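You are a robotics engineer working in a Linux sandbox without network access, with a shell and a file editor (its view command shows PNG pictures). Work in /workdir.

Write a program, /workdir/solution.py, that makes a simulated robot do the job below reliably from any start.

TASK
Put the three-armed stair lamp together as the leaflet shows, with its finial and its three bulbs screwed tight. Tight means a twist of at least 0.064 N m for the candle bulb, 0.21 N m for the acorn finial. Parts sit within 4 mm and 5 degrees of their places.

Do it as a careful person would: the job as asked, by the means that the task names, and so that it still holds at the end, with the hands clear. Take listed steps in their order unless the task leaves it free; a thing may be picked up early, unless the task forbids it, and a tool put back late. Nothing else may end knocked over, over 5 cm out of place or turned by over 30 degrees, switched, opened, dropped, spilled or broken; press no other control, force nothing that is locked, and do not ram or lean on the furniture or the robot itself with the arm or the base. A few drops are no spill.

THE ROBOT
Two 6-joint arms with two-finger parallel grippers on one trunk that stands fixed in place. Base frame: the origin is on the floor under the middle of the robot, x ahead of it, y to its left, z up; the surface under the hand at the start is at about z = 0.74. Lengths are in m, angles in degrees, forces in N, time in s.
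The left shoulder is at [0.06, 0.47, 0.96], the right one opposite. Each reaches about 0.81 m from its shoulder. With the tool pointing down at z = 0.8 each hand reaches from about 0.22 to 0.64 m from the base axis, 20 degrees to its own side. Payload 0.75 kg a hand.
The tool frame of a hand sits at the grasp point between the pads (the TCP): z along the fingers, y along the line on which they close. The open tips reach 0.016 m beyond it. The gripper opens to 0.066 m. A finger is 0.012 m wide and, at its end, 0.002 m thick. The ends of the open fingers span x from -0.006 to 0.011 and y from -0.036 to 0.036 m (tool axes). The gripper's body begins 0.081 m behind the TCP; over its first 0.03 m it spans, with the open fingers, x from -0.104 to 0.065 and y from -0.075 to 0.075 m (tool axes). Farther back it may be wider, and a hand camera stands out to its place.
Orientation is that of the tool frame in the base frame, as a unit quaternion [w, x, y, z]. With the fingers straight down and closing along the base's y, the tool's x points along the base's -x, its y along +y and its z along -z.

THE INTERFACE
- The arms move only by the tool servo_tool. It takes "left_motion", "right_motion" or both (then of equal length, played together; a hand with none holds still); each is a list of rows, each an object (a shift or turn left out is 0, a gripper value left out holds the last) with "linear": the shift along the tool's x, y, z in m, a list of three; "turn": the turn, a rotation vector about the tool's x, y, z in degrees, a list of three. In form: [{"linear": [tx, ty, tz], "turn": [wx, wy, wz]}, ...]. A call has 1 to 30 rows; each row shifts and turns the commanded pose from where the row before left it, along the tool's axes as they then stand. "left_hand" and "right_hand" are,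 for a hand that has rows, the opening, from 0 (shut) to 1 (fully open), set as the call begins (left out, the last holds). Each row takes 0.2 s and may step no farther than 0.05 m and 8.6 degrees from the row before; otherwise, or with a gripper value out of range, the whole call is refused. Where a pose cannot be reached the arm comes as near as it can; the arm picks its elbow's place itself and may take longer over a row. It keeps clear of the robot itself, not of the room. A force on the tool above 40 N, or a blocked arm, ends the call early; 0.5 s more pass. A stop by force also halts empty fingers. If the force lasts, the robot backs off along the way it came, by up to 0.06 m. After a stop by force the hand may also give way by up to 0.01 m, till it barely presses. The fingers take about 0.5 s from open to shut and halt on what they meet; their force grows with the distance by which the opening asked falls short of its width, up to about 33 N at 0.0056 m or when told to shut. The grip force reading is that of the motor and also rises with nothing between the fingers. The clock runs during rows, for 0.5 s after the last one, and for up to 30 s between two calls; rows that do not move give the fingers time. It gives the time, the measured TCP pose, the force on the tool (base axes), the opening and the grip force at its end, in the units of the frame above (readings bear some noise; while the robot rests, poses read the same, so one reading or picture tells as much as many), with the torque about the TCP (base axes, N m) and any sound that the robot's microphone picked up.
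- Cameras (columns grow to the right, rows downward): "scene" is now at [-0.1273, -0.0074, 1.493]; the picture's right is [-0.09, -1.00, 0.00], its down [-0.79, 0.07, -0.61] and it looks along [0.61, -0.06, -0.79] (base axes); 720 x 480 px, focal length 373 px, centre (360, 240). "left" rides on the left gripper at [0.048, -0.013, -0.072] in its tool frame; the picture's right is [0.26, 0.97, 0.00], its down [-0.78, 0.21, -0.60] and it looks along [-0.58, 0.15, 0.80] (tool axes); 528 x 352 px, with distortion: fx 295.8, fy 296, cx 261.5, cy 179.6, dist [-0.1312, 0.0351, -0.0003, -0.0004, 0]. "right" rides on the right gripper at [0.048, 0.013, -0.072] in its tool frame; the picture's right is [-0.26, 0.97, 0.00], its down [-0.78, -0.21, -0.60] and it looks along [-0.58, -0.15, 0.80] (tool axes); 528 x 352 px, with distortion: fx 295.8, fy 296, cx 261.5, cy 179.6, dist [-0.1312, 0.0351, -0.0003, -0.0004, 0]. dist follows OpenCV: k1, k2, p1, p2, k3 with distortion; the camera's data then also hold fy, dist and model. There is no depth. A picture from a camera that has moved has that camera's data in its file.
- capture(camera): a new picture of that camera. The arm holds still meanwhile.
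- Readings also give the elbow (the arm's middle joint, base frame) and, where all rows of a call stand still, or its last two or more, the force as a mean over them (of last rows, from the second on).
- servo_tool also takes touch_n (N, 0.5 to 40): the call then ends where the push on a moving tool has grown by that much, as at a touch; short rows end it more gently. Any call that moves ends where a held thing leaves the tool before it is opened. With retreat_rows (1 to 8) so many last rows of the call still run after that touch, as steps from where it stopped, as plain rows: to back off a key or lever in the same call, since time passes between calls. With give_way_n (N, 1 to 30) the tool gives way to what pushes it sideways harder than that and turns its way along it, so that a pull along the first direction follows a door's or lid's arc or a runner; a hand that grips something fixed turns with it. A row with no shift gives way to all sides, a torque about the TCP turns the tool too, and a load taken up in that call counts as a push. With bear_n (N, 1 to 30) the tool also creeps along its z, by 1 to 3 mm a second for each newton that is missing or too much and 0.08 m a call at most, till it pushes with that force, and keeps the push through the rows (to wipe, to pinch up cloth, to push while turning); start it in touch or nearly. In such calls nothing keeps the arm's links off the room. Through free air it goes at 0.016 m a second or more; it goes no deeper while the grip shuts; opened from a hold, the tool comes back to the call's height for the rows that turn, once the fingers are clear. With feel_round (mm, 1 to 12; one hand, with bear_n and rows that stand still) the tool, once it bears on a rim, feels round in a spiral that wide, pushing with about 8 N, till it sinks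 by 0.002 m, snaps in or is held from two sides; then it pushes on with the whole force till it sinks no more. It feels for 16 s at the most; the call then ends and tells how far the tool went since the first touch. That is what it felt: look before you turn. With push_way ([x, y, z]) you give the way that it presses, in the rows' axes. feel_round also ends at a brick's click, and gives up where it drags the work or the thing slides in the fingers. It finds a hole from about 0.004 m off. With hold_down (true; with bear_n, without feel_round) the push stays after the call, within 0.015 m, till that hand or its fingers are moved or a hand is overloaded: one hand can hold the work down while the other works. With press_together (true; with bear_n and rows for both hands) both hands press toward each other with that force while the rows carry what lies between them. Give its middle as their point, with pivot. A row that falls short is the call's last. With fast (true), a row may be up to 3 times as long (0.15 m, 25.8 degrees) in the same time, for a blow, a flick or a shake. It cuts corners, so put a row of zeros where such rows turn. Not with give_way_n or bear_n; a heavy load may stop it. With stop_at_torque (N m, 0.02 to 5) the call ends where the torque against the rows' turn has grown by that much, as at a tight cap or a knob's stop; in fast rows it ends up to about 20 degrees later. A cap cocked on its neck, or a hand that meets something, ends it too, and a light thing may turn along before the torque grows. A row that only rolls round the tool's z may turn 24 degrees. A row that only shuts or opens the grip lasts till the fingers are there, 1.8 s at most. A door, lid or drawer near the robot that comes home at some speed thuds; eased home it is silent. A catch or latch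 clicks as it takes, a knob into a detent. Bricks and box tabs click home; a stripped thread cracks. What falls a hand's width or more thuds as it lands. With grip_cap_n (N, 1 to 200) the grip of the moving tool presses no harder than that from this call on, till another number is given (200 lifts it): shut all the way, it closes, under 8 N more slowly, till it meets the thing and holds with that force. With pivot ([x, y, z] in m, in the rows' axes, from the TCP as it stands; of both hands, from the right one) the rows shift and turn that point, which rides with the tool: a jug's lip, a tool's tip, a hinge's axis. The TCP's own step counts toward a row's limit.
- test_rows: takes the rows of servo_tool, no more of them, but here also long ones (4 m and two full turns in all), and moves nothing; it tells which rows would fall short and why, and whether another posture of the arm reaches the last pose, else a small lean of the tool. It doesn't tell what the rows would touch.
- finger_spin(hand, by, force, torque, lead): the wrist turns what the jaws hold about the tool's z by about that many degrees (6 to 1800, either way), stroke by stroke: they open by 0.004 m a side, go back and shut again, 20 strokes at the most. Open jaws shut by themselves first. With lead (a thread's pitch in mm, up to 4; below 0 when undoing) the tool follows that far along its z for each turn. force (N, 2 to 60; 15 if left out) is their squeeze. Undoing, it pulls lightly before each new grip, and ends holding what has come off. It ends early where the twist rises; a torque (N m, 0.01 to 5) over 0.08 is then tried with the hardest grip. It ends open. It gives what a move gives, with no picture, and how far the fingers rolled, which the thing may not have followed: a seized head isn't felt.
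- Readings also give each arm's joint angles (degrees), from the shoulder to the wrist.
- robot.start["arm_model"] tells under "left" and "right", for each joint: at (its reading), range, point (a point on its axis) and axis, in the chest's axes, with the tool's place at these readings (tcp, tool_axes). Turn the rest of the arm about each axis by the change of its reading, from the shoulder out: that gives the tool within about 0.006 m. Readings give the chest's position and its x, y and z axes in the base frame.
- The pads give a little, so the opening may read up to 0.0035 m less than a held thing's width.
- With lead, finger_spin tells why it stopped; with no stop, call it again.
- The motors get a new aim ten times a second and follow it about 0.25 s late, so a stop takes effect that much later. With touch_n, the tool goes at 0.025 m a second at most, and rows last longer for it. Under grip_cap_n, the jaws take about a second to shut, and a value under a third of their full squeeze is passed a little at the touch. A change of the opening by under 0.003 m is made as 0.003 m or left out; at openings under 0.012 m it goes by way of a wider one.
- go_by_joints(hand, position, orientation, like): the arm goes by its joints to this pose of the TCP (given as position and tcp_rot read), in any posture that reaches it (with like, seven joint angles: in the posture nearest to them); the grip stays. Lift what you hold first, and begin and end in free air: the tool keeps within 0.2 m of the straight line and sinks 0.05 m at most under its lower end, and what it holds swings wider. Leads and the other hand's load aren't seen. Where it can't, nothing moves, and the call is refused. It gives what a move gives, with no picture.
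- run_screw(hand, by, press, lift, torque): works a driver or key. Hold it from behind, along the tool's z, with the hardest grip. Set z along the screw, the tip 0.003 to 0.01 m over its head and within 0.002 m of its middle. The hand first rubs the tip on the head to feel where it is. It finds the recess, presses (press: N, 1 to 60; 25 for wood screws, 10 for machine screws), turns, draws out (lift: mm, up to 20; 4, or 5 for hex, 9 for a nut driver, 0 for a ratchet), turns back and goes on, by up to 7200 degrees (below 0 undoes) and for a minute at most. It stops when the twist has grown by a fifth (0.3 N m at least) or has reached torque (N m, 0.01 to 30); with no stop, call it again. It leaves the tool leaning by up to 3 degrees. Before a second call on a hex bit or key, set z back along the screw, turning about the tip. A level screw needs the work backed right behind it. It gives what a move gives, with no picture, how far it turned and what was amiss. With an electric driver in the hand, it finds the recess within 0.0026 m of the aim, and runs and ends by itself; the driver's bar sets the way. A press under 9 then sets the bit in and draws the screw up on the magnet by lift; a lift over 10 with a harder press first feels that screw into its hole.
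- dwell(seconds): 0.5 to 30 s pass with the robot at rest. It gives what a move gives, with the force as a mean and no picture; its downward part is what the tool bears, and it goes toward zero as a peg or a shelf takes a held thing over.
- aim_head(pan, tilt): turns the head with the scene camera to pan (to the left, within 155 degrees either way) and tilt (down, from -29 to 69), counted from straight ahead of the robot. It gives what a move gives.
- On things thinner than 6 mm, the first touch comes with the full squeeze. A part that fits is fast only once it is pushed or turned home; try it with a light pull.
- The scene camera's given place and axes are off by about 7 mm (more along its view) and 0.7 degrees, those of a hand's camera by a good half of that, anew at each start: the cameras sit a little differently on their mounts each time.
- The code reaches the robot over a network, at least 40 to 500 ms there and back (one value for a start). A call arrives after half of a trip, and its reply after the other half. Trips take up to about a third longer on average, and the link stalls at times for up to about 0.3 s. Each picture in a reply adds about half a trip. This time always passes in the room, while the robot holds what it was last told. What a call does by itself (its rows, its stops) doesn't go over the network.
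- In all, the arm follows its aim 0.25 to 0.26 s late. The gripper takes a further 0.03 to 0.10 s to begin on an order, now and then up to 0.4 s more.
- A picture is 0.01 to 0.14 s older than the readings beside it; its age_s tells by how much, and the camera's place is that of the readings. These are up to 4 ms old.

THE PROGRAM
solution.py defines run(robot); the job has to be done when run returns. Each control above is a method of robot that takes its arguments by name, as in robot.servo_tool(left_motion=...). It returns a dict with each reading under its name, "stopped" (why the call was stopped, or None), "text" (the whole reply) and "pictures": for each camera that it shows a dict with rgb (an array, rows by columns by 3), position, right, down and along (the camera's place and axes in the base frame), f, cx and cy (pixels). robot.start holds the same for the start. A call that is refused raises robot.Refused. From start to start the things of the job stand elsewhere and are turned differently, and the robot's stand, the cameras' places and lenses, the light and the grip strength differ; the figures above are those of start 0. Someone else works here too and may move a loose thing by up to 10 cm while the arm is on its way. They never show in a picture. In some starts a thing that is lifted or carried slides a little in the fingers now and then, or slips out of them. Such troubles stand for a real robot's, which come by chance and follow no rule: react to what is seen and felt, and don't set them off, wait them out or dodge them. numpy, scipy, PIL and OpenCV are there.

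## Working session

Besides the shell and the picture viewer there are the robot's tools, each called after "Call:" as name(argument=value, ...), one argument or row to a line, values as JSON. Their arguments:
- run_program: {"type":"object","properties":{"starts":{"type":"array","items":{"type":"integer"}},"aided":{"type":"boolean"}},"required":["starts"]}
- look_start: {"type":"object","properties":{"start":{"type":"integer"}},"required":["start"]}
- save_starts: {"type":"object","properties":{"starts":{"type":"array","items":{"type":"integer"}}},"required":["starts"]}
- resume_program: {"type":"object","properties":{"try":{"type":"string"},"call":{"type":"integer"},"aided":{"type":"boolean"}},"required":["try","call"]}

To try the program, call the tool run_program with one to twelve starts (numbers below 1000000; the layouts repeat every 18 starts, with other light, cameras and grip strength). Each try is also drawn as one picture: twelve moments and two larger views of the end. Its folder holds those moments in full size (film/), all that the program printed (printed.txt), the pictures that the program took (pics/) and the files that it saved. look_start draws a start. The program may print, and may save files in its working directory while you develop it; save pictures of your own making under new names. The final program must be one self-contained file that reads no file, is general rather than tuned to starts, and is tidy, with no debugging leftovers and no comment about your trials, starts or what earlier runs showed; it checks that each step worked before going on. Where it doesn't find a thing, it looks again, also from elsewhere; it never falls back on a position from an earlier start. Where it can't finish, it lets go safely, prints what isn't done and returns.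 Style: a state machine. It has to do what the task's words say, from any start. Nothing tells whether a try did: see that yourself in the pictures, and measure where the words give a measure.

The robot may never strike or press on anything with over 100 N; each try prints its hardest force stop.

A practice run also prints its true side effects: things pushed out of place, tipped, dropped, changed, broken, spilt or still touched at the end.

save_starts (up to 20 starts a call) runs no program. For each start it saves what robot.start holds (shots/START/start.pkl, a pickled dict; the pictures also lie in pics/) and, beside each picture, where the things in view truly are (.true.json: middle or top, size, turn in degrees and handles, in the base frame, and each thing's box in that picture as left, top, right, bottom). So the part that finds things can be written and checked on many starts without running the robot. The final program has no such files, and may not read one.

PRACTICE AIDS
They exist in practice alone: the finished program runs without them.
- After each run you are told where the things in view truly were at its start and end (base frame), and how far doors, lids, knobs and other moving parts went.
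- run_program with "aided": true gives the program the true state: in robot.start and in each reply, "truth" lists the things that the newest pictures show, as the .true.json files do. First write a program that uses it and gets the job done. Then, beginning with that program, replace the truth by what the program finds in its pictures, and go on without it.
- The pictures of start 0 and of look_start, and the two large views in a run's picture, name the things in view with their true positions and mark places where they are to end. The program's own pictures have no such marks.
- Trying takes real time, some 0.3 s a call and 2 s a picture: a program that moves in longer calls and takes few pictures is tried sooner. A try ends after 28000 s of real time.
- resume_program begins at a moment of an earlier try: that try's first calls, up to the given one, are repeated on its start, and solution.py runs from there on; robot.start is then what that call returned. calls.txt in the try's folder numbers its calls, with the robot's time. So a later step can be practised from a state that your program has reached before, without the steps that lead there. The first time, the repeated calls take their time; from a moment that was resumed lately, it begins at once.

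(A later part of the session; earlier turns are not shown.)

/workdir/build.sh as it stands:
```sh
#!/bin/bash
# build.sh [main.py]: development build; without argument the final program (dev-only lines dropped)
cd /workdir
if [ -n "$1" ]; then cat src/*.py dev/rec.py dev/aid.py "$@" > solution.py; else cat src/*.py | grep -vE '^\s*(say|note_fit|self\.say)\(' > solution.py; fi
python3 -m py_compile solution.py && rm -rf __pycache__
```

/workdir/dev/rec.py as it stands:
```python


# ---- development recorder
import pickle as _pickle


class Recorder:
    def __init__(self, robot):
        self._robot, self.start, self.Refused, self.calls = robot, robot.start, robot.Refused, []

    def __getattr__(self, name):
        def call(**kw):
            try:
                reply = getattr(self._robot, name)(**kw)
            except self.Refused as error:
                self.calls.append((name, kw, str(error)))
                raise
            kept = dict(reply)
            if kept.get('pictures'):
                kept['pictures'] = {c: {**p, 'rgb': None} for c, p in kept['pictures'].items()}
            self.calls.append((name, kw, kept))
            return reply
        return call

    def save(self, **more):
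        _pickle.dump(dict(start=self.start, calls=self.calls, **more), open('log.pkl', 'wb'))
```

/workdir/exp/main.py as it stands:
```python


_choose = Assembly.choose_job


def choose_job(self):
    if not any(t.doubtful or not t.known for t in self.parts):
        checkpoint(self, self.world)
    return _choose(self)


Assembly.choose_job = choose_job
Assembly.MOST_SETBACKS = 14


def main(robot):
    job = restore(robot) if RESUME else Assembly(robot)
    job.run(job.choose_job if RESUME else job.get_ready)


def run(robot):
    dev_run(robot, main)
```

Call:
run_program(
  starts=[184,192,199],
  aided=true,
)

```text
start 184: the program ran to its end; ended at 1964 s after 1060 calls; force stops 0; side effects: none; picture: runs/045_start184/film.png
truly, at the start (base frame, m): lamp foot middle [0.502, 0.116, 0.834], turned -96.0 degrees; lamp arm middle [0.532, 0.587, 0.771], turned -83.0 degrees; fluted shade middle [0.532, -0.027, 0.78], turned 49.0 degrees; lamp arm middle [0.523, 0.428, 0.779], turned -98.0 degrees; fluted shade middle [0.329, -0.226, 0.78], turned -43.0 degrees; lamp arm middle [0.39, 0.543, 0.771], turned 48.0 degrees; fluted shade middle [0.604, -0.134, 0.78], turned 178.0 degrees; hub cover middle [0.327, 0.306, 0.754], turned -3.0 degrees; turned column middle [0.43, 0.259, 0.77], turned -61.0 degrees; candle bulb middle [0.369, -0.011, 0.753], turned -69.0 degrees; candle bulb middle [0.361, -0.097, 0.753], turned -87.0 degrees; candle bulb middle [0.456, -0.317, 0.753], turned 140.0 degrees; acorn finial middle [0.531, -0.173, 0.754], turned 4.0 degrees; bulb holder middle [0.44, -0.15, 0.75], turned -90.0 degrees; arm holder middle [0.47, 0.416, 0.757], turned -94.0 degrees; leaflet middle [0.704, 0.13, 0.873], turned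 -90.0 degrees
truly, at the end (base frame, m): lamp foot middle [0.384, 0.159, 0.834], turned -90.0 degrees; lamp arm middle [0.347, 0.223, 0.824], turned 119.0 degrees; fluted shade middle [0.33, 0.254, 0.865], turned -59.0 degrees; lamp arm middle [0.346, 0.095, 0.824], turned -121.0 degrees; fluted shade middle [0.493, 0.16, 0.865], turned -88.0 degrees; lamp arm middle [0.457, 0.16, 0.824], turned 1.0 degrees; fluted shade middle [0.328, 0.066, 0.865], turned -156.0 degrees; hub cover middle [0.383, 0.158, 0.842], turned 37.0 degrees; turned column middle [0.383, 0.159, 0.886], turned -157.0 degrees; candle bulb middle [0.328, 0.065, 0.879], turned -170.0 degrees; candle bulb middle [0.33, 0.254, 0.879], turned 16.0 degrees; candle bulb middle [0.493, 0.161, 0.879], turned -95.0 degrees; acorn finial middle [0.384, 0.159, 0.935], turned 176.0 degrees; arm holder middle [0.47, 0.416, 0.757], turned -94.0 degrees; bulb holder middle [0.44, -0.15, 0.75], turned -90.0 degrees
belief shifted before finial
Setback: the foot is not where it was.
Setback: the foot is not where it was.
Setback: the shade does not seem to sit in its place.
The lamp is together.

start 192: the program ran to its end; ended at 2057 s after 1165 calls; force stops 0; side effects: none; picture: runs/045_start192/film.png
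truly, at the start (base frame, m): lamp foot middle [0.413, 0.08, 0.834], turned 115.0 degrees; lamp arm middle [0.428, 0.544, 0.771], turned -140.0 degrees; fluted shade middle [0.259, -0.119, 0.78], turned -97.0 degrees; lamp arm middle [0.437, 0.368, 0.785], turned -6.0 degrees; fluted shade middle [0.583, -0.216, 0.78], turned -152.0 degrees; lamp arm middle [0.538, 0.481, 0.771], turned -85.0 degrees; fluted shade middle [0.288, -0.267, 0.78], turned 153.0 degrees; hub cover middle [0.286, 0.348, 0.754], turned -104.0 degrees; turned column middle [0.278, 0.246, 0.77], turned 36.0 degrees; candle bulb middle [0.51, -0.362, 0.753], turned -180.0 degrees; candle bulb middle [0.264, -0.004, 0.753], turned 108.0 degrees; candle bulb middle [0.487, -0.231, 0.753], turned 167.0 degrees; acorn finial middle [0.352, -0.362, 0.754], turned -91.0 degrees; bulb holder middle [0.39, -0.2, 0.75], turned -90.0 degrees; leaflet middle [0.641, 0.078, 0.873], turned -92.0 degrees; arm holder middle [0.431, 0.369, 0.757], turned -96.0 degrees
truly, at the end (base frame, m): lamp foot middle [0.32, 0.091, 0.834], turned 112.0 degrees; lamp arm middle [0.331, 0.163, 0.824], turned 81.0 degrees; fluted shade middle [0.405, 0.023, 0.865], turned 166.0 degrees; lamp arm middle [0.251, 0.064, 0.824], turned -160.0 degrees; fluted shade middle [0.217, 0.051, 0.865], turned -166.0 degrees; lamp arm middle [0.378, 0.045, 0.824], turned -38.0 degrees; fluted shade middle [0.336, 0.199, 0.865], turned -81.0 degrees; hub cover middle [0.32, 0.09, 0.842], turned -126.0 degrees; turned column middle [0.32, 0.091, 0.886], turned 14.0 degrees; candle bulb middle [0.336, 0.198, 0.879], turned 30.0 degrees; candle bulb middle [0.217, 0.052, 0.879], turned 110.0 degrees; candle bulb middle [0.405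, 0.023, 0.879], turned -76.0 degrees; acorn finial middle [0.32, 0.091, 0.935], turned -125.0 degrees; arm holder middle [0.431, 0.369, 0.757], turned -96.0 degrees; bulb holder middle [0.39, -0.2, 0.75], turned -90.0 degrees
Setback: the arm is not where it was.
belief shifted before shade
Setback: the shade does not find its way in.
Setback: the shade does not seem to sit in its place.
Setback: the arm is not where it was.
Setback: the arm is not where it was.
The lamp is together.

start 199: the program ran to its end; ended at 1731 s after 1045 calls; force stops 0; side effects: none; picture: runs/045_start199/film.png
truly, at the start (base frame, m): lamp foot middle [0.422, 0.01, 0.834], turned -83.0 degrees; lamp arm middle [0.49, 0.486, 0.771], turned -86.0 degrees; fluted shade middle [0.323, -0.254, 0.78], turned 109.0 degrees; lamp arm middle [0.608, 0.325, 0.771], turned -104.0 degrees; fluted shade middle [0.424, -0.478, 0.78], turned -167.0 degrees; lamp arm middle [0.342, 0.342, 0.771], turned -9.0 degrees; fluted shade middle [0.646, -0.287, 0.78], turned 163.0 degrees; hub cover middle [0.331, 0.211, 0.754], turned 173.0 degrees; turned column middle [0.385, 0.465, 0.77], turned 95.0 degrees; candle bulb middle [0.341, -0.346, 0.753], turned -113.0 degrees; candle bulb middle [0.506, -0.178, 0.753], turned -121.0 degrees; candle bulb middle [0.324, -0.134, 0.753], turned -10.0 degrees; acorn finial middle [0.544, 0.053, 0.754], turned 158.0 degrees; arm holder middle [0.462, 0.297, 0.757], turned -89.0 degrees; bulb holder middle [0.44, -0.25, 0.75], turned -90.0 degrees; leaflet middle [0.704, 0.03, 0.873], turned -90.0 degrees
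truly, at the end (base frame, m): lamp foot middle [0.341, 0.04, 0.834], turned -88.0 degrees; lamp arm middle [0.307, -0.025, 0.824], turned -118.0 degrees; fluted shade middle [0.45, 0.044, 0.865], turned -114.0 degrees; lamp arm middle [0.303, 0.103, 0.824], turned 121.0 degrees; fluted shade middle [0.285, 0.133, 0.865], turned 58.0 degrees; lamp arm middle [0.415, 0.043, 0.824], turned 2.0 degrees; fluted shade middle [0.29, -0.056, 0.865], turned -77.0 degrees; hub cover middle [0.342, 0.04, 0.842], turned 131.0 degrees; turned column middle [0.342, 0.04, 0.886], turned 38.0 degrees; candle bulb middle [0.285, 0.134, 0.879], turned -137.0 degrees; candle bulb middle [0.291, -0.056, 0.879], turned -42.0 degrees; candle bulb middle [0.451, 0.044, 0.879], turned 168.0 degrees; acorn finial middle [0.341, 0.04, 0.935], turned 103.0 degrees; arm holder middle [0.462, 0.297, 0.757], turned -89.0 degrees; bulb holder middle [0.44, -0.25, 0.75], turned -90.0 degrees
belief shifted before shade
Setback: the arm is not where it was.
Setback: the arm is not where it was.
Setback: the shade does not find its way in.
The lamp is together.
```

```bash
cd /workdir && cp -r src src_bak_ctx20 && ./build.sh && python3 dev/lint.py | tail -4 | cut -c1-400; awk 'length>120' solution.py | wc -l; wc -l solution.py; grep -n -i "truth\|pickle\|open(\|say(\|start [0-9]\|trial" solution.py | head; cp solution.py tmp/final_b.py; rm -rf runs/00* runs/01* runs/02*; df -h . | tail -1
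```

```text
imports ['cv2', 'np', 'ndimage', 'ConvexHull', 'Rotation'] unused []
undefined []
undefined self attrs []
[(2881, "print(f'Setback: {trouble}.')"), (3177, "print(f'Setback: {trouble}.')"), (3179, "print('Not done: ' + ', '.join(undone) + '.' if undone else 'The lamp is togethe")]
0
3184 solution.py
/dev/vda        252G   45G   37G  55% /
```

Call:
run_program(
  starts=[212,213,214,215,216,217,218,219,220,221,222,223],
)

```text
start 212: the program ran to its end; ended at 1707 s after 1052 calls; force stops 0; side effects: none; picture: runs/046_start212/film.png
truly, at the start (base frame, m): lamp foot middle [0.476, -0.004, 0.834], turned 156.0 degrees; lamp arm middle [0.522, 0.422, 0.771], turned 166.0 degrees; fluted shade middle [0.524, -0.15, 0.78], turned -123.0 degrees; lamp arm middle [0.514, 0.291, 0.785], turned -3.0 degrees; fluted shade middle [0.523, -0.308, 0.78], turned -3.0 degrees; lamp arm middle [0.519, 0.201, 0.765], turned 133.0 degrees; fluted shade middle [0.346, -0.181, 0.78], turned -178.0 degrees; hub cover middle [0.348, 0.252, 0.754], turned 81.0 degrees; turned column middle [0.329, 0.427, 0.77], turned 95.0 degrees; candle bulb middle [0.72, -0.294, 0.753], turned -75.0 degrees; candle bulb middle [0.315, 0.061, 0.753], turned -146.0 degrees; candle bulb middle [0.333, -0.331, 0.753], turned 114.0 degrees; acorn finial middle [0.585, -0.228, 0.754], turned -31.0 degrees; bulb holder middle [0.44, -0.25, 0.75], turned -90.0 degrees; arm holder middle [0.509, 0.291, 0.757], turned -93.0 degrees; leaflet middle [0.701, 0.022, 0.873], turned -90.0 degrees
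truly, at the end (base frame, m): lamp foot middle [0.338, 0.072, 0.834], turned 148.0 degrees; lamp arm middle [0.305, 0.137, 0.824], turned 117.0 degrees; fluted shade middle [0.447, 0.071, 0.865], turned -19.0 degrees; lamp arm middle [0.299, 0.009, 0.824], turned -122.0 degrees; fluted shade middle [0.281, -0.021, 0.865], turned 54.0 degrees; lamp arm middle [0.412, 0.071, 0.824], turned 0.0 degrees; fluted shade middle [0.289, 0.168, 0.865], turned 73.0 degrees; hub cover middle [0.339, 0.071, 0.842], turned 35.0 degrees; turned column middle [0.339, 0.071, 0.886], turned 49.0 degrees; candle bulb middle [0.289, 0.169, 0.879], turned 134.0 degrees; candle bulb middle [0.281, -0.021, 0.879], turned -178.0 degrees; candle bulb middle [0.447, 0.071, 0.879], turned -98.0 degrees; acorn finial middle [0.338, 0.072, 0.935], turned 47.0 degrees; bulb holder middle [0.44, -0.25, 0.75], turned -90.0 degrees; arm holder middle [0.509, 0.291, 0.757], turned -93.0 degrees
Setback: the right hand has run into something.
Setback: the shade does not seem to sit in its place.
The lamp is together.

start 213: the program ran to its end; ended at 1885 s after 1023 calls; force stops 0; side effects: none; picture: runs/046_start213/film.png
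truly, at the start (base frame, m): lamp foot middle [0.446, 0.074, 0.834], turned 4.0 degrees; lamp arm middle [0.316, 0.454, 0.771], turned -10.0 degrees; fluted shade middle [0.308, -0.09, 0.78], turned 114.0 degrees; lamp arm middle [0.45, 0.342, 0.785], turned 0.0 degrees; fluted shade middle [0.267, -0.307, 0.78], turned -42.0 degrees; lamp arm middle [0.453, 0.17, 0.759], turned 174.0 degrees; fluted shade middle [0.623, -0.351, 0.78], turned 56.0 degrees; hub cover middle [0.268, 0.2, 0.754], turned -171.0 degrees; turned column middle [0.456, 0.567, 0.77], turned 90.0 degrees; candle bulb middle [0.45, -0.046, 0.753], turned -109.0 degrees; candle bulb middle [0.579, -0.201, 0.753], turned -20.0 degrees; candle bulb middle [0.41, -0.374, 0.753], turned -109.0 degrees; acorn finial middle [0.382, -0.046, 0.754], turned -99.0 degrees; bulb holder middle [0.39, -0.2, 0.75], turned -90.0 degrees; arm holder middle [0.444, 0.342, 0.757], turned -90.0 degrees; leaflet middle [0.654, 0.08, 0.873], turned -90.0 degrees
truly, at the end (base frame, m): lamp foot middle [0.329, 0.092, 0.834], turned 7.0 degrees; lamp arm middle [0.27, 0.049, 0.824], turned -144.0 degrees; fluted shade middle [0.316, 0.2, 0.865], turned -75.0 degrees; lamp arm middle [0.32, 0.166, 0.824], turned 97.0 degrees; fluted shade middle [0.428, 0.049, 0.865], turned 174.0 degrees; lamp arm middle [0.397, 0.063, 0.824], turned -24.0 degrees; fluted shade middle [0.242, 0.028, 0.865], turned 105.0 degrees; hub cover middle [0.33, 0.092, 0.842], turned -135.0 degrees; turned column middle [0.33, 0.092, 0.886], turned 14.0 degrees; candle bulb middle [0.429, 0.049, 0.879], turned -87.0 degrees; candle bulb middle [0.241, 0.028, 0.879], turned -38.0 degrees; candle bulb middle [0.316, 0.201, 0.879],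 turned -134.0 degrees; acorn finial middle [0.329, 0.092, 0.935], turned 121.0 degrees; arm holder middle [0.444, 0.342, 0.757], turned -90.0 degrees; bulb holder middle [0.39, -0.2, 0.75], turned -90.0 degrees
The lamp is together.

start 214: the program ran to its end; ended at 1717 s after 1076 calls; force stops 0; side effects: none; picture: runs/046_start214/film.png
truly, at the start (base frame, m): lamp foot middle [0.47, 0.019, 0.834], turned -4.0 degrees; lamp arm middle [0.487, 0.461, 0.771], turned 104.0 degrees; fluted shade middle [0.349, -0.119, 0.78], turned -75.0 degrees; lamp arm middle [0.533, 0.263, 0.779], turned 64.0 degrees; fluted shade middle [0.584, -0.273, 0.78], turned -172.0 degrees; lamp arm middle [0.363, 0.443, 0.771], turned 21.0 degrees; fluted shade middle [0.383, -0.4, 0.78], turned -89.0 degrees; hub cover middle [0.335, 0.265, 0.754], turned -157.0 degrees; turned column middle [0.299, 0.102, 0.77], turned 32.0 degrees; candle bulb middle [0.648, -0.394, 0.753], turned 136.0 degrees; candle bulb middle [0.549, -0.156, 0.753], turned -31.0 degrees; candle bulb middle [0.31, -0.277, 0.753], turned 93.0 degrees; acorn finial middle [0.333, 0.0, 0.754], turned 106.0 degrees; bulb holder middle [0.44, -0.25, 0.75], turned -90.0 degrees; arm holder middle [0.489, 0.3, 0.757], turned -90.0 degrees; leaflet middle [0.704, 0.03, 0.873], turned -90.0 degrees
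truly, at the end (base frame, m): lamp foot middle [0.321, 0.086, 0.834], turned -8.0 degrees; lamp arm middle [0.332, 0.159, 0.824], turned 81.0 degrees; fluted shade middle [0.337, 0.194, 0.865], turned 125.0 degrees; lamp arm middle [0.252, 0.06, 0.824], turned -159.0 degrees; fluted shade middle [0.219, 0.048, 0.865], turned -121.0 degrees; lamp arm middle [0.378, 0.039, 0.824], turned -40.0 degrees; fluted shade middle [0.405, 0.017, 0.865], turned 123.0 degrees; hub cover middle [0.32, 0.086, 0.842], turned 175.0 degrees; turned column middle [0.321, 0.086, 0.886], turned -61.0 degrees; candle bulb middle [0.338, 0.194, 0.879], turned 59.0 degrees; candle bulb middle [0.219, 0.047, 0.879], turned 170.0 degrees; candle bulb middle [0.405, 0.017, 0.879], turned -62.0 degrees; acorn finial middle [0.321, 0.086, 0.935], turned 82.0 degrees; arm holder middle [0.489, 0.3, 0.757], turned -90.0 degrees; bulb holder middle [0.44, -0.25, 0.75], turned -90.0 degrees
Setback: the shade does not find its way in.
The lamp is together.

start 215: the program ran to its end; ended at 1704 s after 1026 calls; force stops 0; side effects: none; picture: runs/046_start215/film.png
truly, at the start (base frame, m): lamp foot middle [0.381, -0.095, 0.834], turned -90.0 degrees; lamp arm middle [0.493, 0.416, 0.771], turned -13.0 degrees; fluted shade middle [0.507, -0.127, 0.78], turned -63.0 degrees; lamp arm middle [0.49, 0.043, 0.771], turned -171.0 degrees; fluted shade middle [0.709, -0.311, 0.78], turned -50.0 degrees; lamp arm middle [0.481, 0.188, 0.785], turned -1.0 degrees; fluted shade middle [0.558, -0.33, 0.78], turned 129.0 degrees; hub cover middle [0.33, 0.073, 0.754], turned 82.0 degrees; turned column middle [0.33, 0.163, 0.77], turned 176.0 degrees; candle bulb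 middle [0.329, -0.298, 0.753], turned -87.0 degrees; candle bulb middle [0.6, -0.428, 0.753], turned 126.0 degrees; candle bulb middle [0.368, -0.409, 0.753], turned 139.0 degrees; acorn finial middle [0.325, -0.207, 0.754], turned -93.0 degrees; bulb holder middle [0.44, -0.3, 0.75], turned -90.0 degrees; leaflet middle [0.678, 0.019, 0.873], turned -93.0 degrees; arm holder middle [0.477, 0.268, 0.757], turned -91.0 degrees
truly, at the end (base frame, m): lamp foot middle [0.335, 0.055, 0.834], turned -96.0 degrees; lamp arm middle [0.291, -0.004, 0.824], turned -127.0 degrees; fluted shade middle [0.27, -0.031, 0.865], turned -40.0 degrees; lamp arm middle [0.408, 0.048, 0.824], turned -6.0 degrees; fluted shade middle [0.443, 0.044, 0.865], turned -27.0 degrees; lamp arm middle [0.306, 0.123, 0.824], turned 113.0 degrees; fluted shade middle [0.292, 0.156, 0.865], turned 67.0 degrees; hub cover middle [0.335, 0.055, 0.842], turned 90.0 degrees; turned column middle [0.335, 0.055, 0.886], turned -151.0 degrees; candle bulb middle [0.292, 0.156, 0.879], turned -114.0 degrees; candle bulb middle [0.269, -0.032, 0.879], turned -61.0 degrees; candle bulb middle [0.444, 0.045, 0.879], turned -73.0 degrees; acorn finial middle [0.335, 0.055, 0.935], turned -170.0 degrees; bulb holder middle [0.44, -0.3, 0.75], turned -90.0 degrees; arm holder middle [0.477, 0.27, 0.757], turned -91.0 degrees
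Setback: the right arm did not get where it was sent: stopped (right hand): the held thing left the tool; the commanded pose is now the measured one.
The lamp is together.

start 216: the program ran to its end; ended at 2001 s after 993 calls; force stops 0; side effects: none; picture: runs/046_start216/film.png
truly, at the start (base frame, m): lamp foot middle [0.487, 0.046, 0.834], turned 165.0 degrees; lamp arm middle [0.449, 0.46, 0.771], turned -177.0 degrees; fluted shade middle [0.613, -0.27, 0.78], turned 29.0 degrees; lamp arm middle [0.494, 0.286, 0.785], turned 1.0 degrees; fluted shade middle [0.708, -0.379, 0.78], turned -138.0 degrees; lamp arm middle [0.606, 0.316, 0.771], turned 85.0 degrees; fluted shade middle [0.451, -0.441, 0.78], turned 42.0 degrees; hub cover middle [0.334, 0.236, 0.754], turned -26.0 degrees; turned column middle [0.288, 0.383, 0.77], turned -8.0 degrees; candle bulb middle [0.349, 0.032, 0.753], turned -142.0 degrees; candle bulb middle [0.326, -0.117, 0.753], turned -102.0 degrees; candle bulb middle [0.331, -0.273, 0.753], turned -106.0 degrees; acorn finial middle [0.316, -0.209, 0.754], turned -31.0 degrees; arm holder middle [0.489, 0.286, 0.757], turned -89.0 degrees; bulb holder middle [0.44, -0.25, 0.75], turned -90.0 degrees; leaflet middle [0.704, 0.03, 0.873], turned -90.0 degrees
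truly, at the end (base frame, m): lamp foot middle [0.346, 0.08, 0.834], turned 175.0 degrees; lamp arm middle [0.339, 0.007, 0.824], turned -96.0 degrees; fluted shade middle [0.335, -0.028, 0.865], turned 70.0 degrees; lamp arm middle [0.413, 0.112, 0.824], turned 26.0 degrees; fluted shade middle [0.446, 0.128, 0.865], turned -9.0 degrees; lamp arm middle [0.287, 0.124, 0.824], turned 144.0 degrees; fluted shade middle [0.259, 0.144, 0.865], turned -82.0 degrees; hub cover middle [0.346, 0.08, 0.842], turned -48.0 degrees; turned column middle [0.346, 0.08, 0.886], turned -28.0 degrees; candle bulb middle [0.335, -0.028, 0.879], turned -8.0 degrees; candle bulb middle [0.445, 0.127, 0.879], turned -51.0 degrees; candle bulb middle [0.258, 0.144, 0.879], turned -167.0 degrees; acorn finial middle [0.346, 0.08, 0.935], turned -128.0 degrees; arm holder middle [0.489, 0.286, 0.757], turned -89.0 degrees; bulb holder middle [0.44, -0.25, 0.75], turned -90.0 degrees
The lamp is together.

start 217: the program ran to its end; ended at 1781 s after 990 calls; force stops 0; side effects: none; picture: runs/046_start217/film.png
truly, at the start (base frame, m): lamp foot middle [0.422, 0.01, 0.834], turned -83.0 degrees; lamp arm middle [0.49, 0.486, 0.771], turned -86.0 degrees; fluted shade middle [0.323, -0.254, 0.78], turned 109.0 degrees; lamp arm middle [0.608, 0.325, 0.771], turned -104.0 degrees; fluted shade middle [0.424, -0.478, 0.78], turned -167.0 degrees; lamp arm middle [0.342, 0.342, 0.771], turned -9.0 degrees; fluted shade middle [0.646, -0.287, 0.78], turned 163.0 degrees; hub cover middle [0.331, 0.211, 0.754], turned 173.0 degrees; turned column middle [0.385, 0.465, 0.77], turned 95.0 degrees; candle bulb middle [0.341, -0.346, 0.753], turned -113.0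 degrees; candle bulb middle [0.506, -0.178, 0.753], turned -121.0 degrees; candle bulb middle [0.324, -0.134, 0.753], turned -10.0 degrees; acorn finial middle [0.544, 0.053, 0.754], turned 158.0 degrees; bulb holder middle [0.44, -0.25, 0.75], turned -90.0 degrees; arm holder middle [0.462, 0.297, 0.757], turned -89.0 degrees
truly, at the end (base frame, m): lamp foot middle [0.334, 0.033, 0.834], turned -90.0 degrees; lamp arm middle [0.408, 0.031, 0.824], turned -2.0 degrees; fluted shade middle [0.442, 0.03, 0.865], turned -41.0 degrees; lamp arm middle [0.298, 0.098, 0.824], turned 119.0 degrees; fluted shade middle [0.282, 0.129, 0.865], turned 57.0 degrees; lamp arm middle [0.297, -0.031, 0.824], turned -120.0 degrees; fluted shade middle [0.28, -0.06, 0.865], turned 26.0 degrees; hub cover middle [0.335, 0.033, 0.842], turned -156.0 degrees; turned column middle [0.334, 0.033, 0.886], turned 36.0 degrees; candle bulb middle [0.282, 0.129, 0.879], turned -137.0 degrees; candle bulb middle [0.28, -0.061, 0.879], turned -32.0 degrees; candle bulb middle [0.443, 0.03, 0.879], turned -99.0 degrees; acorn finial middle [0.334, 0.033, 0.935], turned -18.0 degrees; arm holder middle [0.462, 0.297, 0.757], turned -89.0 degrees; bulb holder middle [0.44, -0.25, 0.75], turned -90.0 degrees
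The lamp is together.

start 218: the program ran to its end; ended at 2359 s after 1365 calls; force stops 0; side effects: none; picture: runs/046_start218/film.png
truly, at the start (base frame, m): lamp foot middle [0.5, 0.068, 0.834], turned -180.0 degrees; lamp arm middle [0.497, 0.438, 0.771], turned -147.0 degrees; fluted shade middle [0.324, -0.114, 0.78], turned -110.0 degrees; lamp arm middle [0.506, 0.298, 0.779], turned -13.0 degrees; fluted shade middle [0.515, -0.206, 0.78], turned -102.0 degrees; lamp arm middle [0.321, 0.212, 0.771], turned -109.0 degrees; fluted shade middle [0.582, -0.114, 0.78], turned 35.0 degrees; hub cover middle [0.335, 0.408, 0.754], turned -26.0 degrees; turned column middle [0.356, 0.512, 0.77], turned 24.0 degrees; candle bulb middle [0.365, -0.026, 0.753], turned -73.0 degrees; candle bulb middle [0.303, -0.237, 0.753], turned -59.0 degrees; candle bulb middle [0.305, 0.078, 0.753], turned 163.0 degrees; acorn finial middle [0.577, -0.307, 0.754], turned 26.0 degrees; arm holder middle [0.486, 0.285, 0.757], turned -84.0 degrees; bulb holder middle [0.44, -0.15, 0.75], turned -90.0 degrees; leaflet middle [0.686, 0.158, 0.873], turned -89.0 degrees
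truly, at the end (base frame, m): lamp foot middle [0.351, 0.077, 0.834], turned 173.0 degrees; lamp arm middle [0.292, 0.122, 0.824], turned 142.0 degrees; fluted shade middle [0.338, -0.031, 0.865], turned -37.0 degrees; lamp arm middle [0.418, 0.107, 0.824], turned 25.0 degrees; fluted shade middle [0.45, 0.123, 0.865], turned 15.0 degrees; lamp arm middle [0.342, 0.003, 0.824], turned -97.0 degrees; fluted shade middle [0.265, 0.143, 0.865], turned 101.0 degrees; hub cover middle [0.351, 0.076, 0.842], turned -74.0 degrees; turned column middle [0.351, 0.077, 0.886], turned 135.0 degrees; candle bulb middle [0.264, 0.143, 0.879], turned -117.0 degrees; candle bulb middle [0.45, 0.122, 0.879], turned -90.0 degrees; candle bulb middle [0.338, -0.032, 0.879], turned -75.0 degrees; acorn finial middle [0.351, 0.077, 0.935], turned 110.0 degrees; arm holder middle [0.486, 0.284, 0.757], turned -84.0 degrees; bulb holder middle [0.44, -0.15, 0.75], turned -90.0 degrees
Setback: the left hand was stopped: stopped in row 8 (left hand): the held thing left the tool; the commanded pose is now the measured one.
Setback: the left arm did not get where it was sent: stopped (left hand): the held thing left the tool; the commanded pose is now the measured one.
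Setback: the arm is not where it was.
Setback: the arm is not where it was.
Setback: the shade does not find its way in.
Setback: the shade does not seem to sit in its place.
The lamp is together.

start 219: the program ran to its end; ended at 1647 s after 940 calls; force stops 0; side effects: none; picture: runs/046_start219/film.png
truly, at the start (base frame, m): lamp foot middle [0.478, -0.056, 0.834], turned -175.0 degrees; lamp arm middle [0.534, 0.471, 0.771], turned 132.0 degrees; fluted shade middle [0.587, -0.435, 0.78], turned -66.0 degrees; lamp arm middle [0.5, 0.308, 0.785], turned -3.0 degrees; fluted shade middle [0.323, -0.21, 0.78], turned -28.0 degrees; lamp arm middle [0.495, 0.228, 0.785], turned -3.0 degrees; fluted shade middle [0.474, -0.44, 0.78], turned -93.0 degrees; hub cover middle [0.388, 0.108, 0.754], turned 29.0 degrees; turned column middle [0.355, 0.347, 0.77], turned -175.0 degrees; candle bulb middle [0.33, -0.085, 0.753], turned 153.0 degrees; candle bulb middle [0.61, -0.324, 0.753], turned -8.0 degrees; candle bulb middle [0.327, -0.362, 0.753], turned 149.0 degrees; acorn finial middle [0.618, -0.235, 0.754], turned -15.0 degrees; bulb holder middle [0.44, -0.25, 0.75], turned -90.0 degrees; arm holder middle [0.494, 0.308, 0.757], turned -93.0 degrees; leaflet middle [0.686, 0.054, 0.873], turned -91.0 degrees
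truly, at the end (base frame, m): lamp foot middle [0.353, 0.091, 0.834], turned -174.0 degrees; lamp arm middle [0.286, 0.123, 0.824], turned 154.0 degrees; fluted shade middle [0.363, -0.016, 0.865], turned -76.0 degrees; lamp arm middle [0.36, 0.018, 0.824], turned -85.0 degrees; fluted shade middle [0.44, 0.158, 0.865], turned -83.0 degrees; lamp arm middle [0.412, 0.136, 0.824], turned 37.0 degrees; fluted shade middle [0.255, 0.137, 0.865], turned -178.0 degrees; hub cover middle [0.353, 0.091, 0.842], turned 117.0 degrees; turned column middle [0.353, 0.092, 0.886], turned 146.0 degrees; candle bulb middle [0.44, 0.157, 0.879], turned 57.0 degrees; candle bulb middle [0.254, 0.138, 0.879], turned -153.0 degrees; candle bulb middle [0.363, -0.017, 0.879], turned 159.0 degrees; acorn finial middle [0.353, 0.091, 0.935], turned -134.0 degrees; arm holder middle [0.493, 0.307, 0.757], turned -93.0 degrees; bulb holder middle [0.44, -0.25, 0.75], turned -90.0 degrees
The lamp is together.

start 220: the program ran to its end; ended at 1493 s after 948 calls; force stops 0; side effects: none; picture: runs/046_start220/film.png
truly, at the start (base frame, m): lamp foot middle [0.502, 0.116, 0.834], turned -96.0 degrees; lamp arm middle [0.532, 0.587, 0.771], turned -83.0 degrees; fluted shade middle [0.532, -0.027, 0.78], turned 49.0 degrees; lamp arm middle [0.523, 0.428, 0.779], turned -98.0 degrees; fluted shade middle [0.329, -0.226, 0.78], turned -43.0 degrees; lamp arm middle [0.39, 0.543, 0.771], turned 48.0 degrees; fluted shade middle [0.604, -0.134, 0.78], turned 178.0 degrees; hub cover middle [0.327, 0.306, 0.754], turned -3.0 degrees; turned column middle [0.43, 0.259, 0.77], turned -61.0 degrees; candle bulb middle [0.369, -0.011, 0.753], turned -69.0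 degrees; candle bulb middle [0.361, -0.097, 0.753], turned -87.0 degrees; candle bulb middle [0.456, -0.317, 0.753], turned 140.0 degrees; acorn finial middle [0.531, -0.173, 0.754], turned 4.0 degrees; bulb holder middle [0.44, -0.15, 0.75], turned -90.0 degrees; arm holder middle [0.47, 0.416, 0.757], turned -94.0 degrees; leaflet middle [0.704, 0.13, 0.873], turned -90.0 degrees
truly, at the end (base frame, m): lamp foot middle [0.391, 0.124, 0.834], turned -97.0 degrees; lamp arm middle [0.362, 0.192, 0.824], turned 113.0 degrees; fluted shade middle [0.348, 0.224, 0.865], turned -98.0 degrees; lamp arm middle [0.346, 0.066, 0.824], turned -128.0 degrees; fluted shade middle [0.5, 0.111, 0.865], turned 134.0 degrees; lamp arm middle [0.464, 0.115, 0.824], turned -7.0 degrees; fluted shade middle [0.323, 0.038, 0.865], turned -129.0 degrees; hub cover middle [0.391, 0.124, 0.842], turned -12.0 degrees; turned column middle [0.39, 0.124, 0.886], turned -152.0 degrees; candle bulb middle [0.324, 0.038, 0.879], turned -76.0 degrees; candle bulb middle [0.348, 0.225, 0.879], turned 23.0 degrees; candle bulb middle [0.499, 0.11, 0.879], turned -103.0 degrees; acorn finial middle [0.391, 0.124, 0.935], turned 151.0 degrees; arm holder middle [0.47, 0.415, 0.757], turned -94.0 degrees; bulb holder middle [0.44, -0.152, 0.75], turned -90.0 degrees
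Setback: the left hand was stopped: stopped in row 9 (left hand): the held thing left the tool; the commanded pose is now the measured one.
Setback: the left arm did not get where it was sent: stopped (left hand): the held thing left the tool; the commanded pose is now the measured one.
The lamp is together.

start 221: the program ran to its end; ended at 1642 s after 964 calls; force stops 0; side effects: none; picture: runs/046_start221/film.png
truly, at the start (base frame, m): lamp foot middle [0.506, 0.113, 0.834], turned 178.0 degrees; lamp arm middle [0.343, 0.5, 0.771], turned -71.0 degrees; fluted shade middle [0.553, -0.227, 0.78], turned 77.0 degrees; lamp arm middle [0.493, 0.5, 0.771], turned 180.0 degrees; fluted shade middle [0.335, -0.338, 0.78], turned -90.0 degrees; lamp arm middle [0.359, 0.277, 0.771], turned 90.0 degrees; fluted shade middle [0.665, -0.246, 0.78], turned -138.0 degrees; hub cover middle [0.321, 0.147, 0.754], turned 170.0 degrees; turned column middle [0.389, 0.369, 0.77], turned 85.0 degrees; candle bulb middle [0.348, -0.245, 0.753], turned 157.0 degrees; candle bulb middle [0.409, -0.022, 0.753], turned 159.0 degrees; candle bulb middle [0.554, -0.358, 0.753], turned 33.0 degrees; acorn finial middle [0.318, -0.099, 0.754], turned 56.0 degrees; bulb holder middle [0.44, -0.2, 0.75], turned -90.0 degrees; arm holder middle [0.489, 0.35, 0.757], turned -90.0 degrees; leaflet middle [0.701, 0.109, 0.873], turned -90.0 degrees
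truly, at the end (base frame, m): lamp foot middle [0.37, 0.149, 0.834], turned -173.0 degrees; lamp arm middle [0.428, 0.194, 0.824], turned 39.0 degrees; fluted shade middle [0.271, 0.193, 0.865], turned -157.0 degrees; lamp arm middle [0.302, 0.178, 0.824], turned 156.0 degrees; fluted shade middle [0.456, 0.216, 0.865], turned -141.0 degrees; lamp arm middle [0.379, 0.075, 0.824], turned -84.0 degrees; fluted shade middle [0.382, 0.041, 0.865], turned -102.0 degrees; hub cover middle [0.37, 0.149, 0.842], turned 166.0 degrees; turned column middle [0.37, 0.149, 0.886], turned 63.0 degrees; candle bulb middle [0.456, 0.216, 0.879], turned 66.0 degrees; candle bulb middle [0.382, 0.04, 0.879], turned -69.0 degrees; candle bulb middle [0.27, 0.192, 0.879], turned -83.0 degrees; acorn finial middle [0.37, 0.149, 0.935], turned -31.0 degrees; arm holder middle [0.489, 0.35, 0.757], turned -90.0 degrees; bulb holder middle [0.44, -0.2, 0.75], turned -90.0 degrees
The lamp is together.

start 222: the program ran to its end; ended at 1671 s after 1051 calls; force stops 0; side effects: none; picture: runs/046_start222/film.png
truly, at the start (base frame, m): lamp foot middle [0.492, -0.005, 0.834], turned -99.0 degrees; lamp arm middle [0.416, 0.457, 0.759], turned -101.0 degrees; fluted shade middle [0.58, -0.196, 0.78], turned 145.0 degrees; lamp arm middle [0.585, 0.418, 0.771], turned 168.0 degrees; fluted shade middle [0.339, -0.21, 0.78], turned -61.0 degrees; lamp arm middle [0.514, 0.215, 0.785], turned 2.0 degrees; fluted shade middle [0.478, -0.452, 0.78], turned -169.0 degrees; hub cover middle [0.365, 0.249, 0.754], turned -149.0 degrees; turned column middle [0.307, 0.388, 0.77], turned 160.0 degrees; candle bulb middle [0.323, -0.365, 0.753], turned 103.0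 degrees; candle bulb middle [0.534, -0.321, 0.753], turned -10.0 degrees; candle bulb middle [0.334, -0.037, 0.753], turned -89.0 degrees; acorn finial middle [0.331, 0.1, 0.754], turned 144.0 degrees; arm holder middle [0.506, 0.295, 0.757], turned -88.0 degrees; bulb holder middle [0.44, -0.25, 0.75], turned -90.0 degrees; leaflet middle [0.693, 0.131, 0.873], turned -89.0 degrees
truly, at the end (base frame, m): lamp foot middle [0.339, 0.103, 0.834], turned -107.0 degrees; lamp arm middle [0.409, 0.081, 0.824], turned -18.0 degrees; fluted shade middle [0.258, 0.028, 0.865], turned -172.0 degrees; lamp arm middle [0.324, 0.175, 0.824], turned 101.0 degrees; fluted shade middle [0.442, 0.07, 0.865], turned 132.0 degrees; lamp arm middle [0.285, 0.053, 0.824], turned -137.0 degrees; fluted shade middle [0.317, 0.21, 0.865], turned 20.0 degrees; hub cover middle [0.339, 0.103, 0.842], turned 170.0 degrees; turned column middle [0.339, 0.102, 0.886], turned 126.0 degrees; candle bulb middle [0.443, 0.07, 0.879], turned -130.0 degrees; candle bulb middle [0.259, 0.029, 0.879], turned -33.0 degrees; candle bulb middle [0.317, 0.21, 0.879], turned -147.0 degrees; acorn finial middle [0.339, 0.103, 0.935], turned 146.0 degrees; bulb holder middle [0.44, -0.25, 0.75], turned -90.0 degrees; arm holder middle [0.506, 0.295, 0.757], turned -89.0 degrees
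The lamp is together.

start 223: the program ran to its end; ended at 1648 s after 900 calls; force stops 0; side effects: none; picture: runs/046_start223/film.png
truly, at the start (base frame, m): lamp foot middle [0.515, 0.154, 0.834], turned -9.0 degrees; lamp arm middle [0.63, 0.538, 0.771], turned -162.0 degrees; fluted shade middle [0.572, -0.051, 0.78], turned -132.0 degrees; lamp arm middle [0.412, 0.298, 0.771], turned 23.0 degrees; fluted shade middle [0.556, -0.307, 0.78], turned -179.0 degrees; lamp arm middle [0.473, 0.57, 0.771], turned -31.0 degrees; fluted shade middle [0.404, -0.154, 0.78], turned 168.0 degrees; hub cover middle [0.377, 0.146, 0.754], turned 89.0 degrees; turned column middle [0.401, 0.421, 0.77], turned -34.0 degrees; candle bulb middle [0.412, -0.071, 0.753], turned -103.0 degrees; candle bulb middle [0.433, 0.015, 0.753], turned -66.0 degrees; candle bulb middle [0.356, 0.025, 0.753], turned 70.0 degrees; acorn finial middle [0.494, 0.02, 0.754], turned -180.0 degrees; bulb holder middle [0.49, -0.15, 0.75], turned -90.0 degrees; arm holder middle [0.538, 0.396, 0.757], turned -91.0 degrees; leaflet middle [0.737, 0.207, 0.873], turned -87.0 degrees
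truly, at the end (base frame, m): lamp foot middle [0.417, 0.214, 0.834], turned -12.0 degrees; lamp arm middle [0.434, 0.286, 0.824], turned 77.0 degrees; fluted shade middle [0.5, 0.142, 0.865], turned 136.0 degrees; lamp arm middle [0.473, 0.166, 0.824], turned -41.0 degrees; fluted shade middle [0.313, 0.183, 0.865], turned -47.0 degrees; lamp arm middle [0.347, 0.192, 0.824], turned -163.0 degrees; fluted shade middle [0.442, 0.32, 0.865], turned 95.0 degrees; hub cover middle [0.418, 0.214, 0.842], turned 115.0 degrees; turned column middle [0.418, 0.214, 0.886], turned -63.0 degrees; candle bulb middle [0.313, 0.182, 0.879], turned -112.0 degrees; candle bulb middle [0.442, 0.321, 0.879], turned 26.0 degrees; candle bulb middle [0.5, 0.143, 0.879], turned 67.0 degrees; acorn finial middle [0.417, 0.214, 0.935], turned -32.0 degrees; arm holder middle [0.538, 0.396, 0.757], turned -91.0 degrees
The lamp is together.
```

View /workdir/runs/046_start218/film.png

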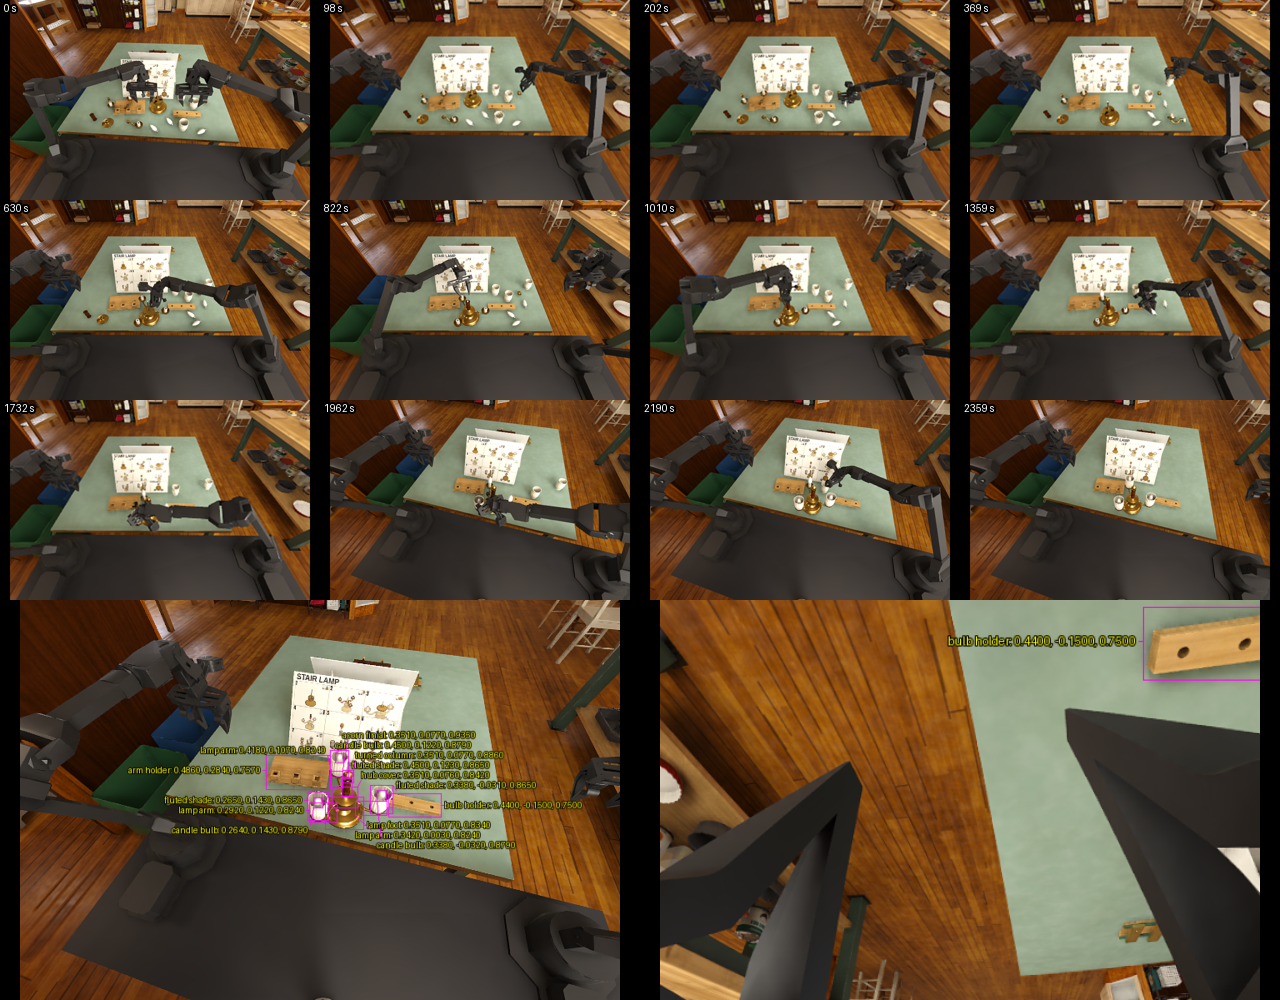

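View /workdir/runs/046_start212/film.png

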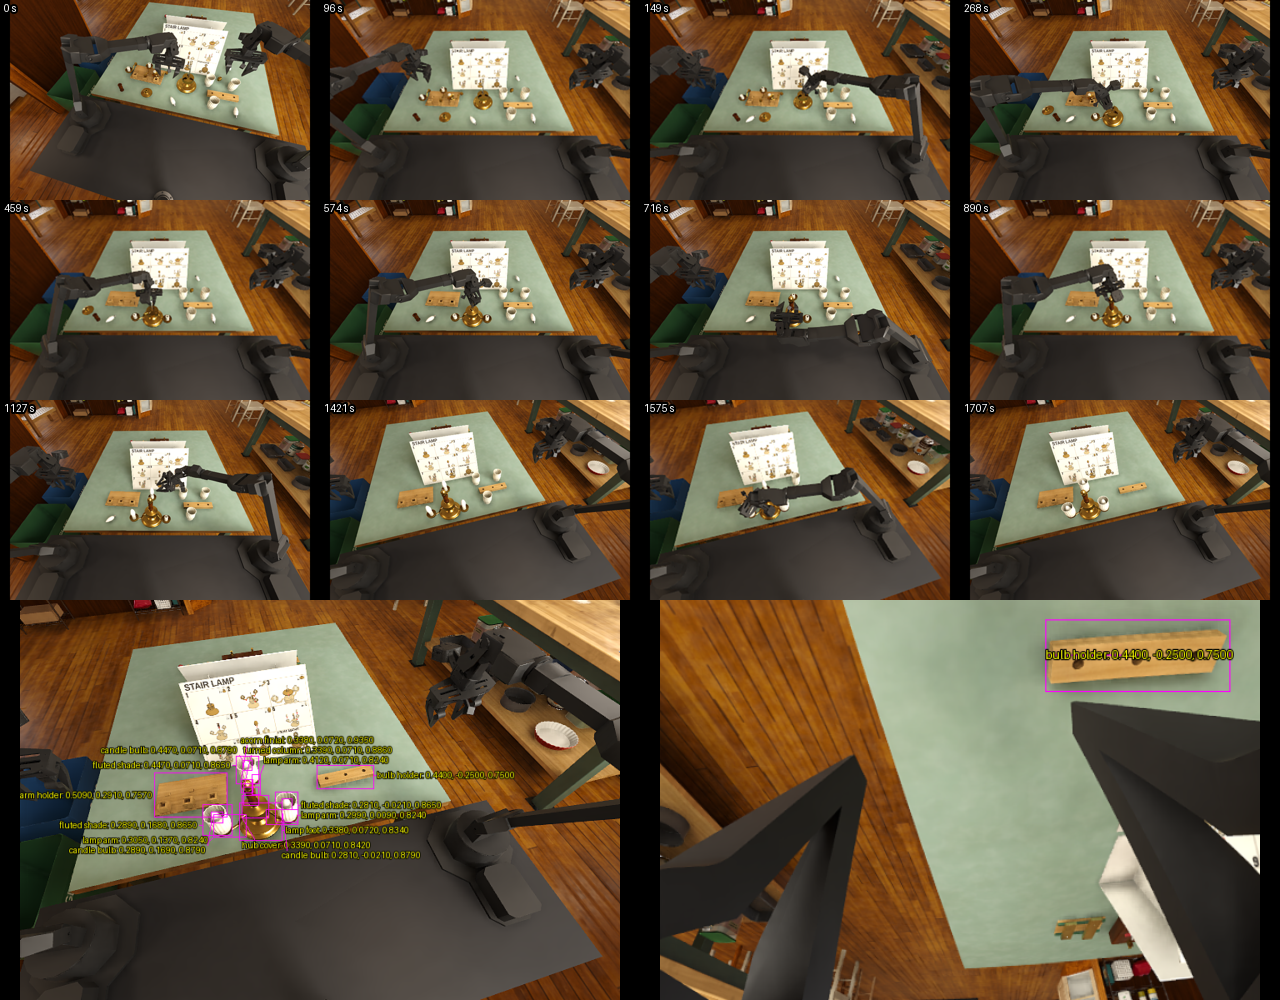

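```bash
cd /workdir; cmp solution.py tmp/final_b.py && cmp solution.py runs/046_start223/solution.py && echo same; sed -n 1,30p solution.py; grep -n "#" solution.py | cut -c1-150 | head -60; grep -n -i -E "\b(run|try|tries|trial|test|debug|earlier|todo)s?\b" solution.py | grep -v "try:" | cut -c1-150; for s in 212 215 218 220; do echo $s; grep -i -c "thud" runs/046_start$s/calls.txt; done; head -3 runs/046_start215/calls.txt
```

```text
same
"""Puts the three-armed stair lamp together.

The shapes of the parts are fitted to the edges in the pictures. One Kalman filter holds what is known of the things,
the cameras and the errors in the arms' readings. The job itself is the state machine Assembly at the end of this
file: it finds the parts, slides the foot to where both hands reach it, and sets in and fastens the arms, the hub
cover, the column, the finial, the bulbs and the shades. Each step is checked; after a setback it looks anew.
"""
import cv2
import numpy as np
from scipy import ndimage
from scipy.spatial import ConvexHull
from scipy.spatial.transform import Rotation

cv2.setNumThreads(1)

MM = 0.001
DEG = np.pi / 180
TABLE_Z = 0.74
UP = np.array([0.0, 0.0, 1.0])


class Trouble(Exception):
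    """A step did not go as planned."""


class Refusal(Trouble):
    """The robot would not do as asked; nothing has moved."""


# ---------------------------------------------------------------- poses
30:# ---------------------------------------------------------------- poses
173:# ---------------------------------------------------------------- the arms' kinematics
237:# ---------------------------------------------------------------- solids
474:# ---------------------------------------------------------------- the parts (sizes in mm)
653:# ---------------------------------------------------------------- pictures
655:# Colours against that of the table: material, share, then mean and spread of log(r/g), log(b/g) and log(g).
760:# ---------------------------------------------------------------- fitting shapes to pictures
958:# ---------------------------------------------------------------- what is believed, and how firmly
1134:# ---------------------------------------------------------------- the hands
1215:    # -- where it is
1263:    # -- moving
1415:# ---------------------------------------------------------------- the robot among the things
1474:    # -- looking
1602:    # -- keeping clear
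1648:    # -- travelling
1780:# ---------------------------------------------------------------- finding things
1788:        self.evidence[..., WHITE] *= np.clip((view.signal[..., 0] - 0.45) / 0.3, 0.1, 1)  # a shade is dark inside
1943:# ---------------------------------------------------------------- choosing grasps and places
2080:            extra += 12 * (np.abs(kind.pitch[rows] + 34 * DEG) < 20 * DEG)  # seen from its end, its tilt does not show
2082:            extra += 12 * (kind.pitch[rows] > 20 * DEG)  # seen from its side, it hides the bulb
2223:# ---------------------------------------------------------------- choosing where the lamp stands
2287:# ---------------------------------------------------------------- handling one thing
2858:# ---------------------------------------------------------------- the job
2880:            except (Trouble, ValueError) as trouble:  # a fit or a plan that has no solution is a setback as well
2888:    # -- what is done
2915:    # -- states that look
3015:    # -- states that decide
3073:    # -- states that act
3135:    # -- states that mend
257:    """A turned solid. The outline (radius, height in mm) runs out along the bottom and in along the top."""
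271:        runs = np.roll(corners, -1, 0) - corners
272:        normals = unit(runs[:, ::-1] * [1, -1])
276:        for (r, z), run, before, after in zip(corners, runs, np.roll(normals, 1, 0), normals):
283:                t = steps(norm(run))
284:                rows.append(edge_rows(ring(r + t * run[0], z + t * run[1], seams), ring(*unit(run), seams),
319:            run = (2 * steps(2 * self.half[k]) - 1)[:, None] * self.half[k] * axes[k]
322:                    points = run + (a + b) * self.half
790:        run = unit(view.project(apply(local, self.point + 0.1 * MM * shape.tangent[self.index])) - pixels)
792:        self.normal = run[:, ::-1] * [1, -1]
936:    """A Fit that, where the guess is vague, first tries many poses by colour."""
1286:            raise Trouble(f'the {self.name} hand has run into something')
1395:    def settle(self, goal, point=(0, 0, 0), within=0.6 * MM, tries=5):
1397:        for attempt in range(tries):
2325:        hand.settle(self.tool(), within=1 * MM, tries=3)
2545:        hand.settle(self.tool(), within=1 * MM, tries=3)
2876:    def run(self, state):
3152:        """Tries the intended place once more, then a stopover, then any way of laying the thing on the table.
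3182:def run(robot):
3184:    job.run(job.get_ready)
212
0
215
0
218
0
220
0
1 4.9 s go_by_joints
2 6.3 s go_by_joints
3 7.5 s aim_head
```

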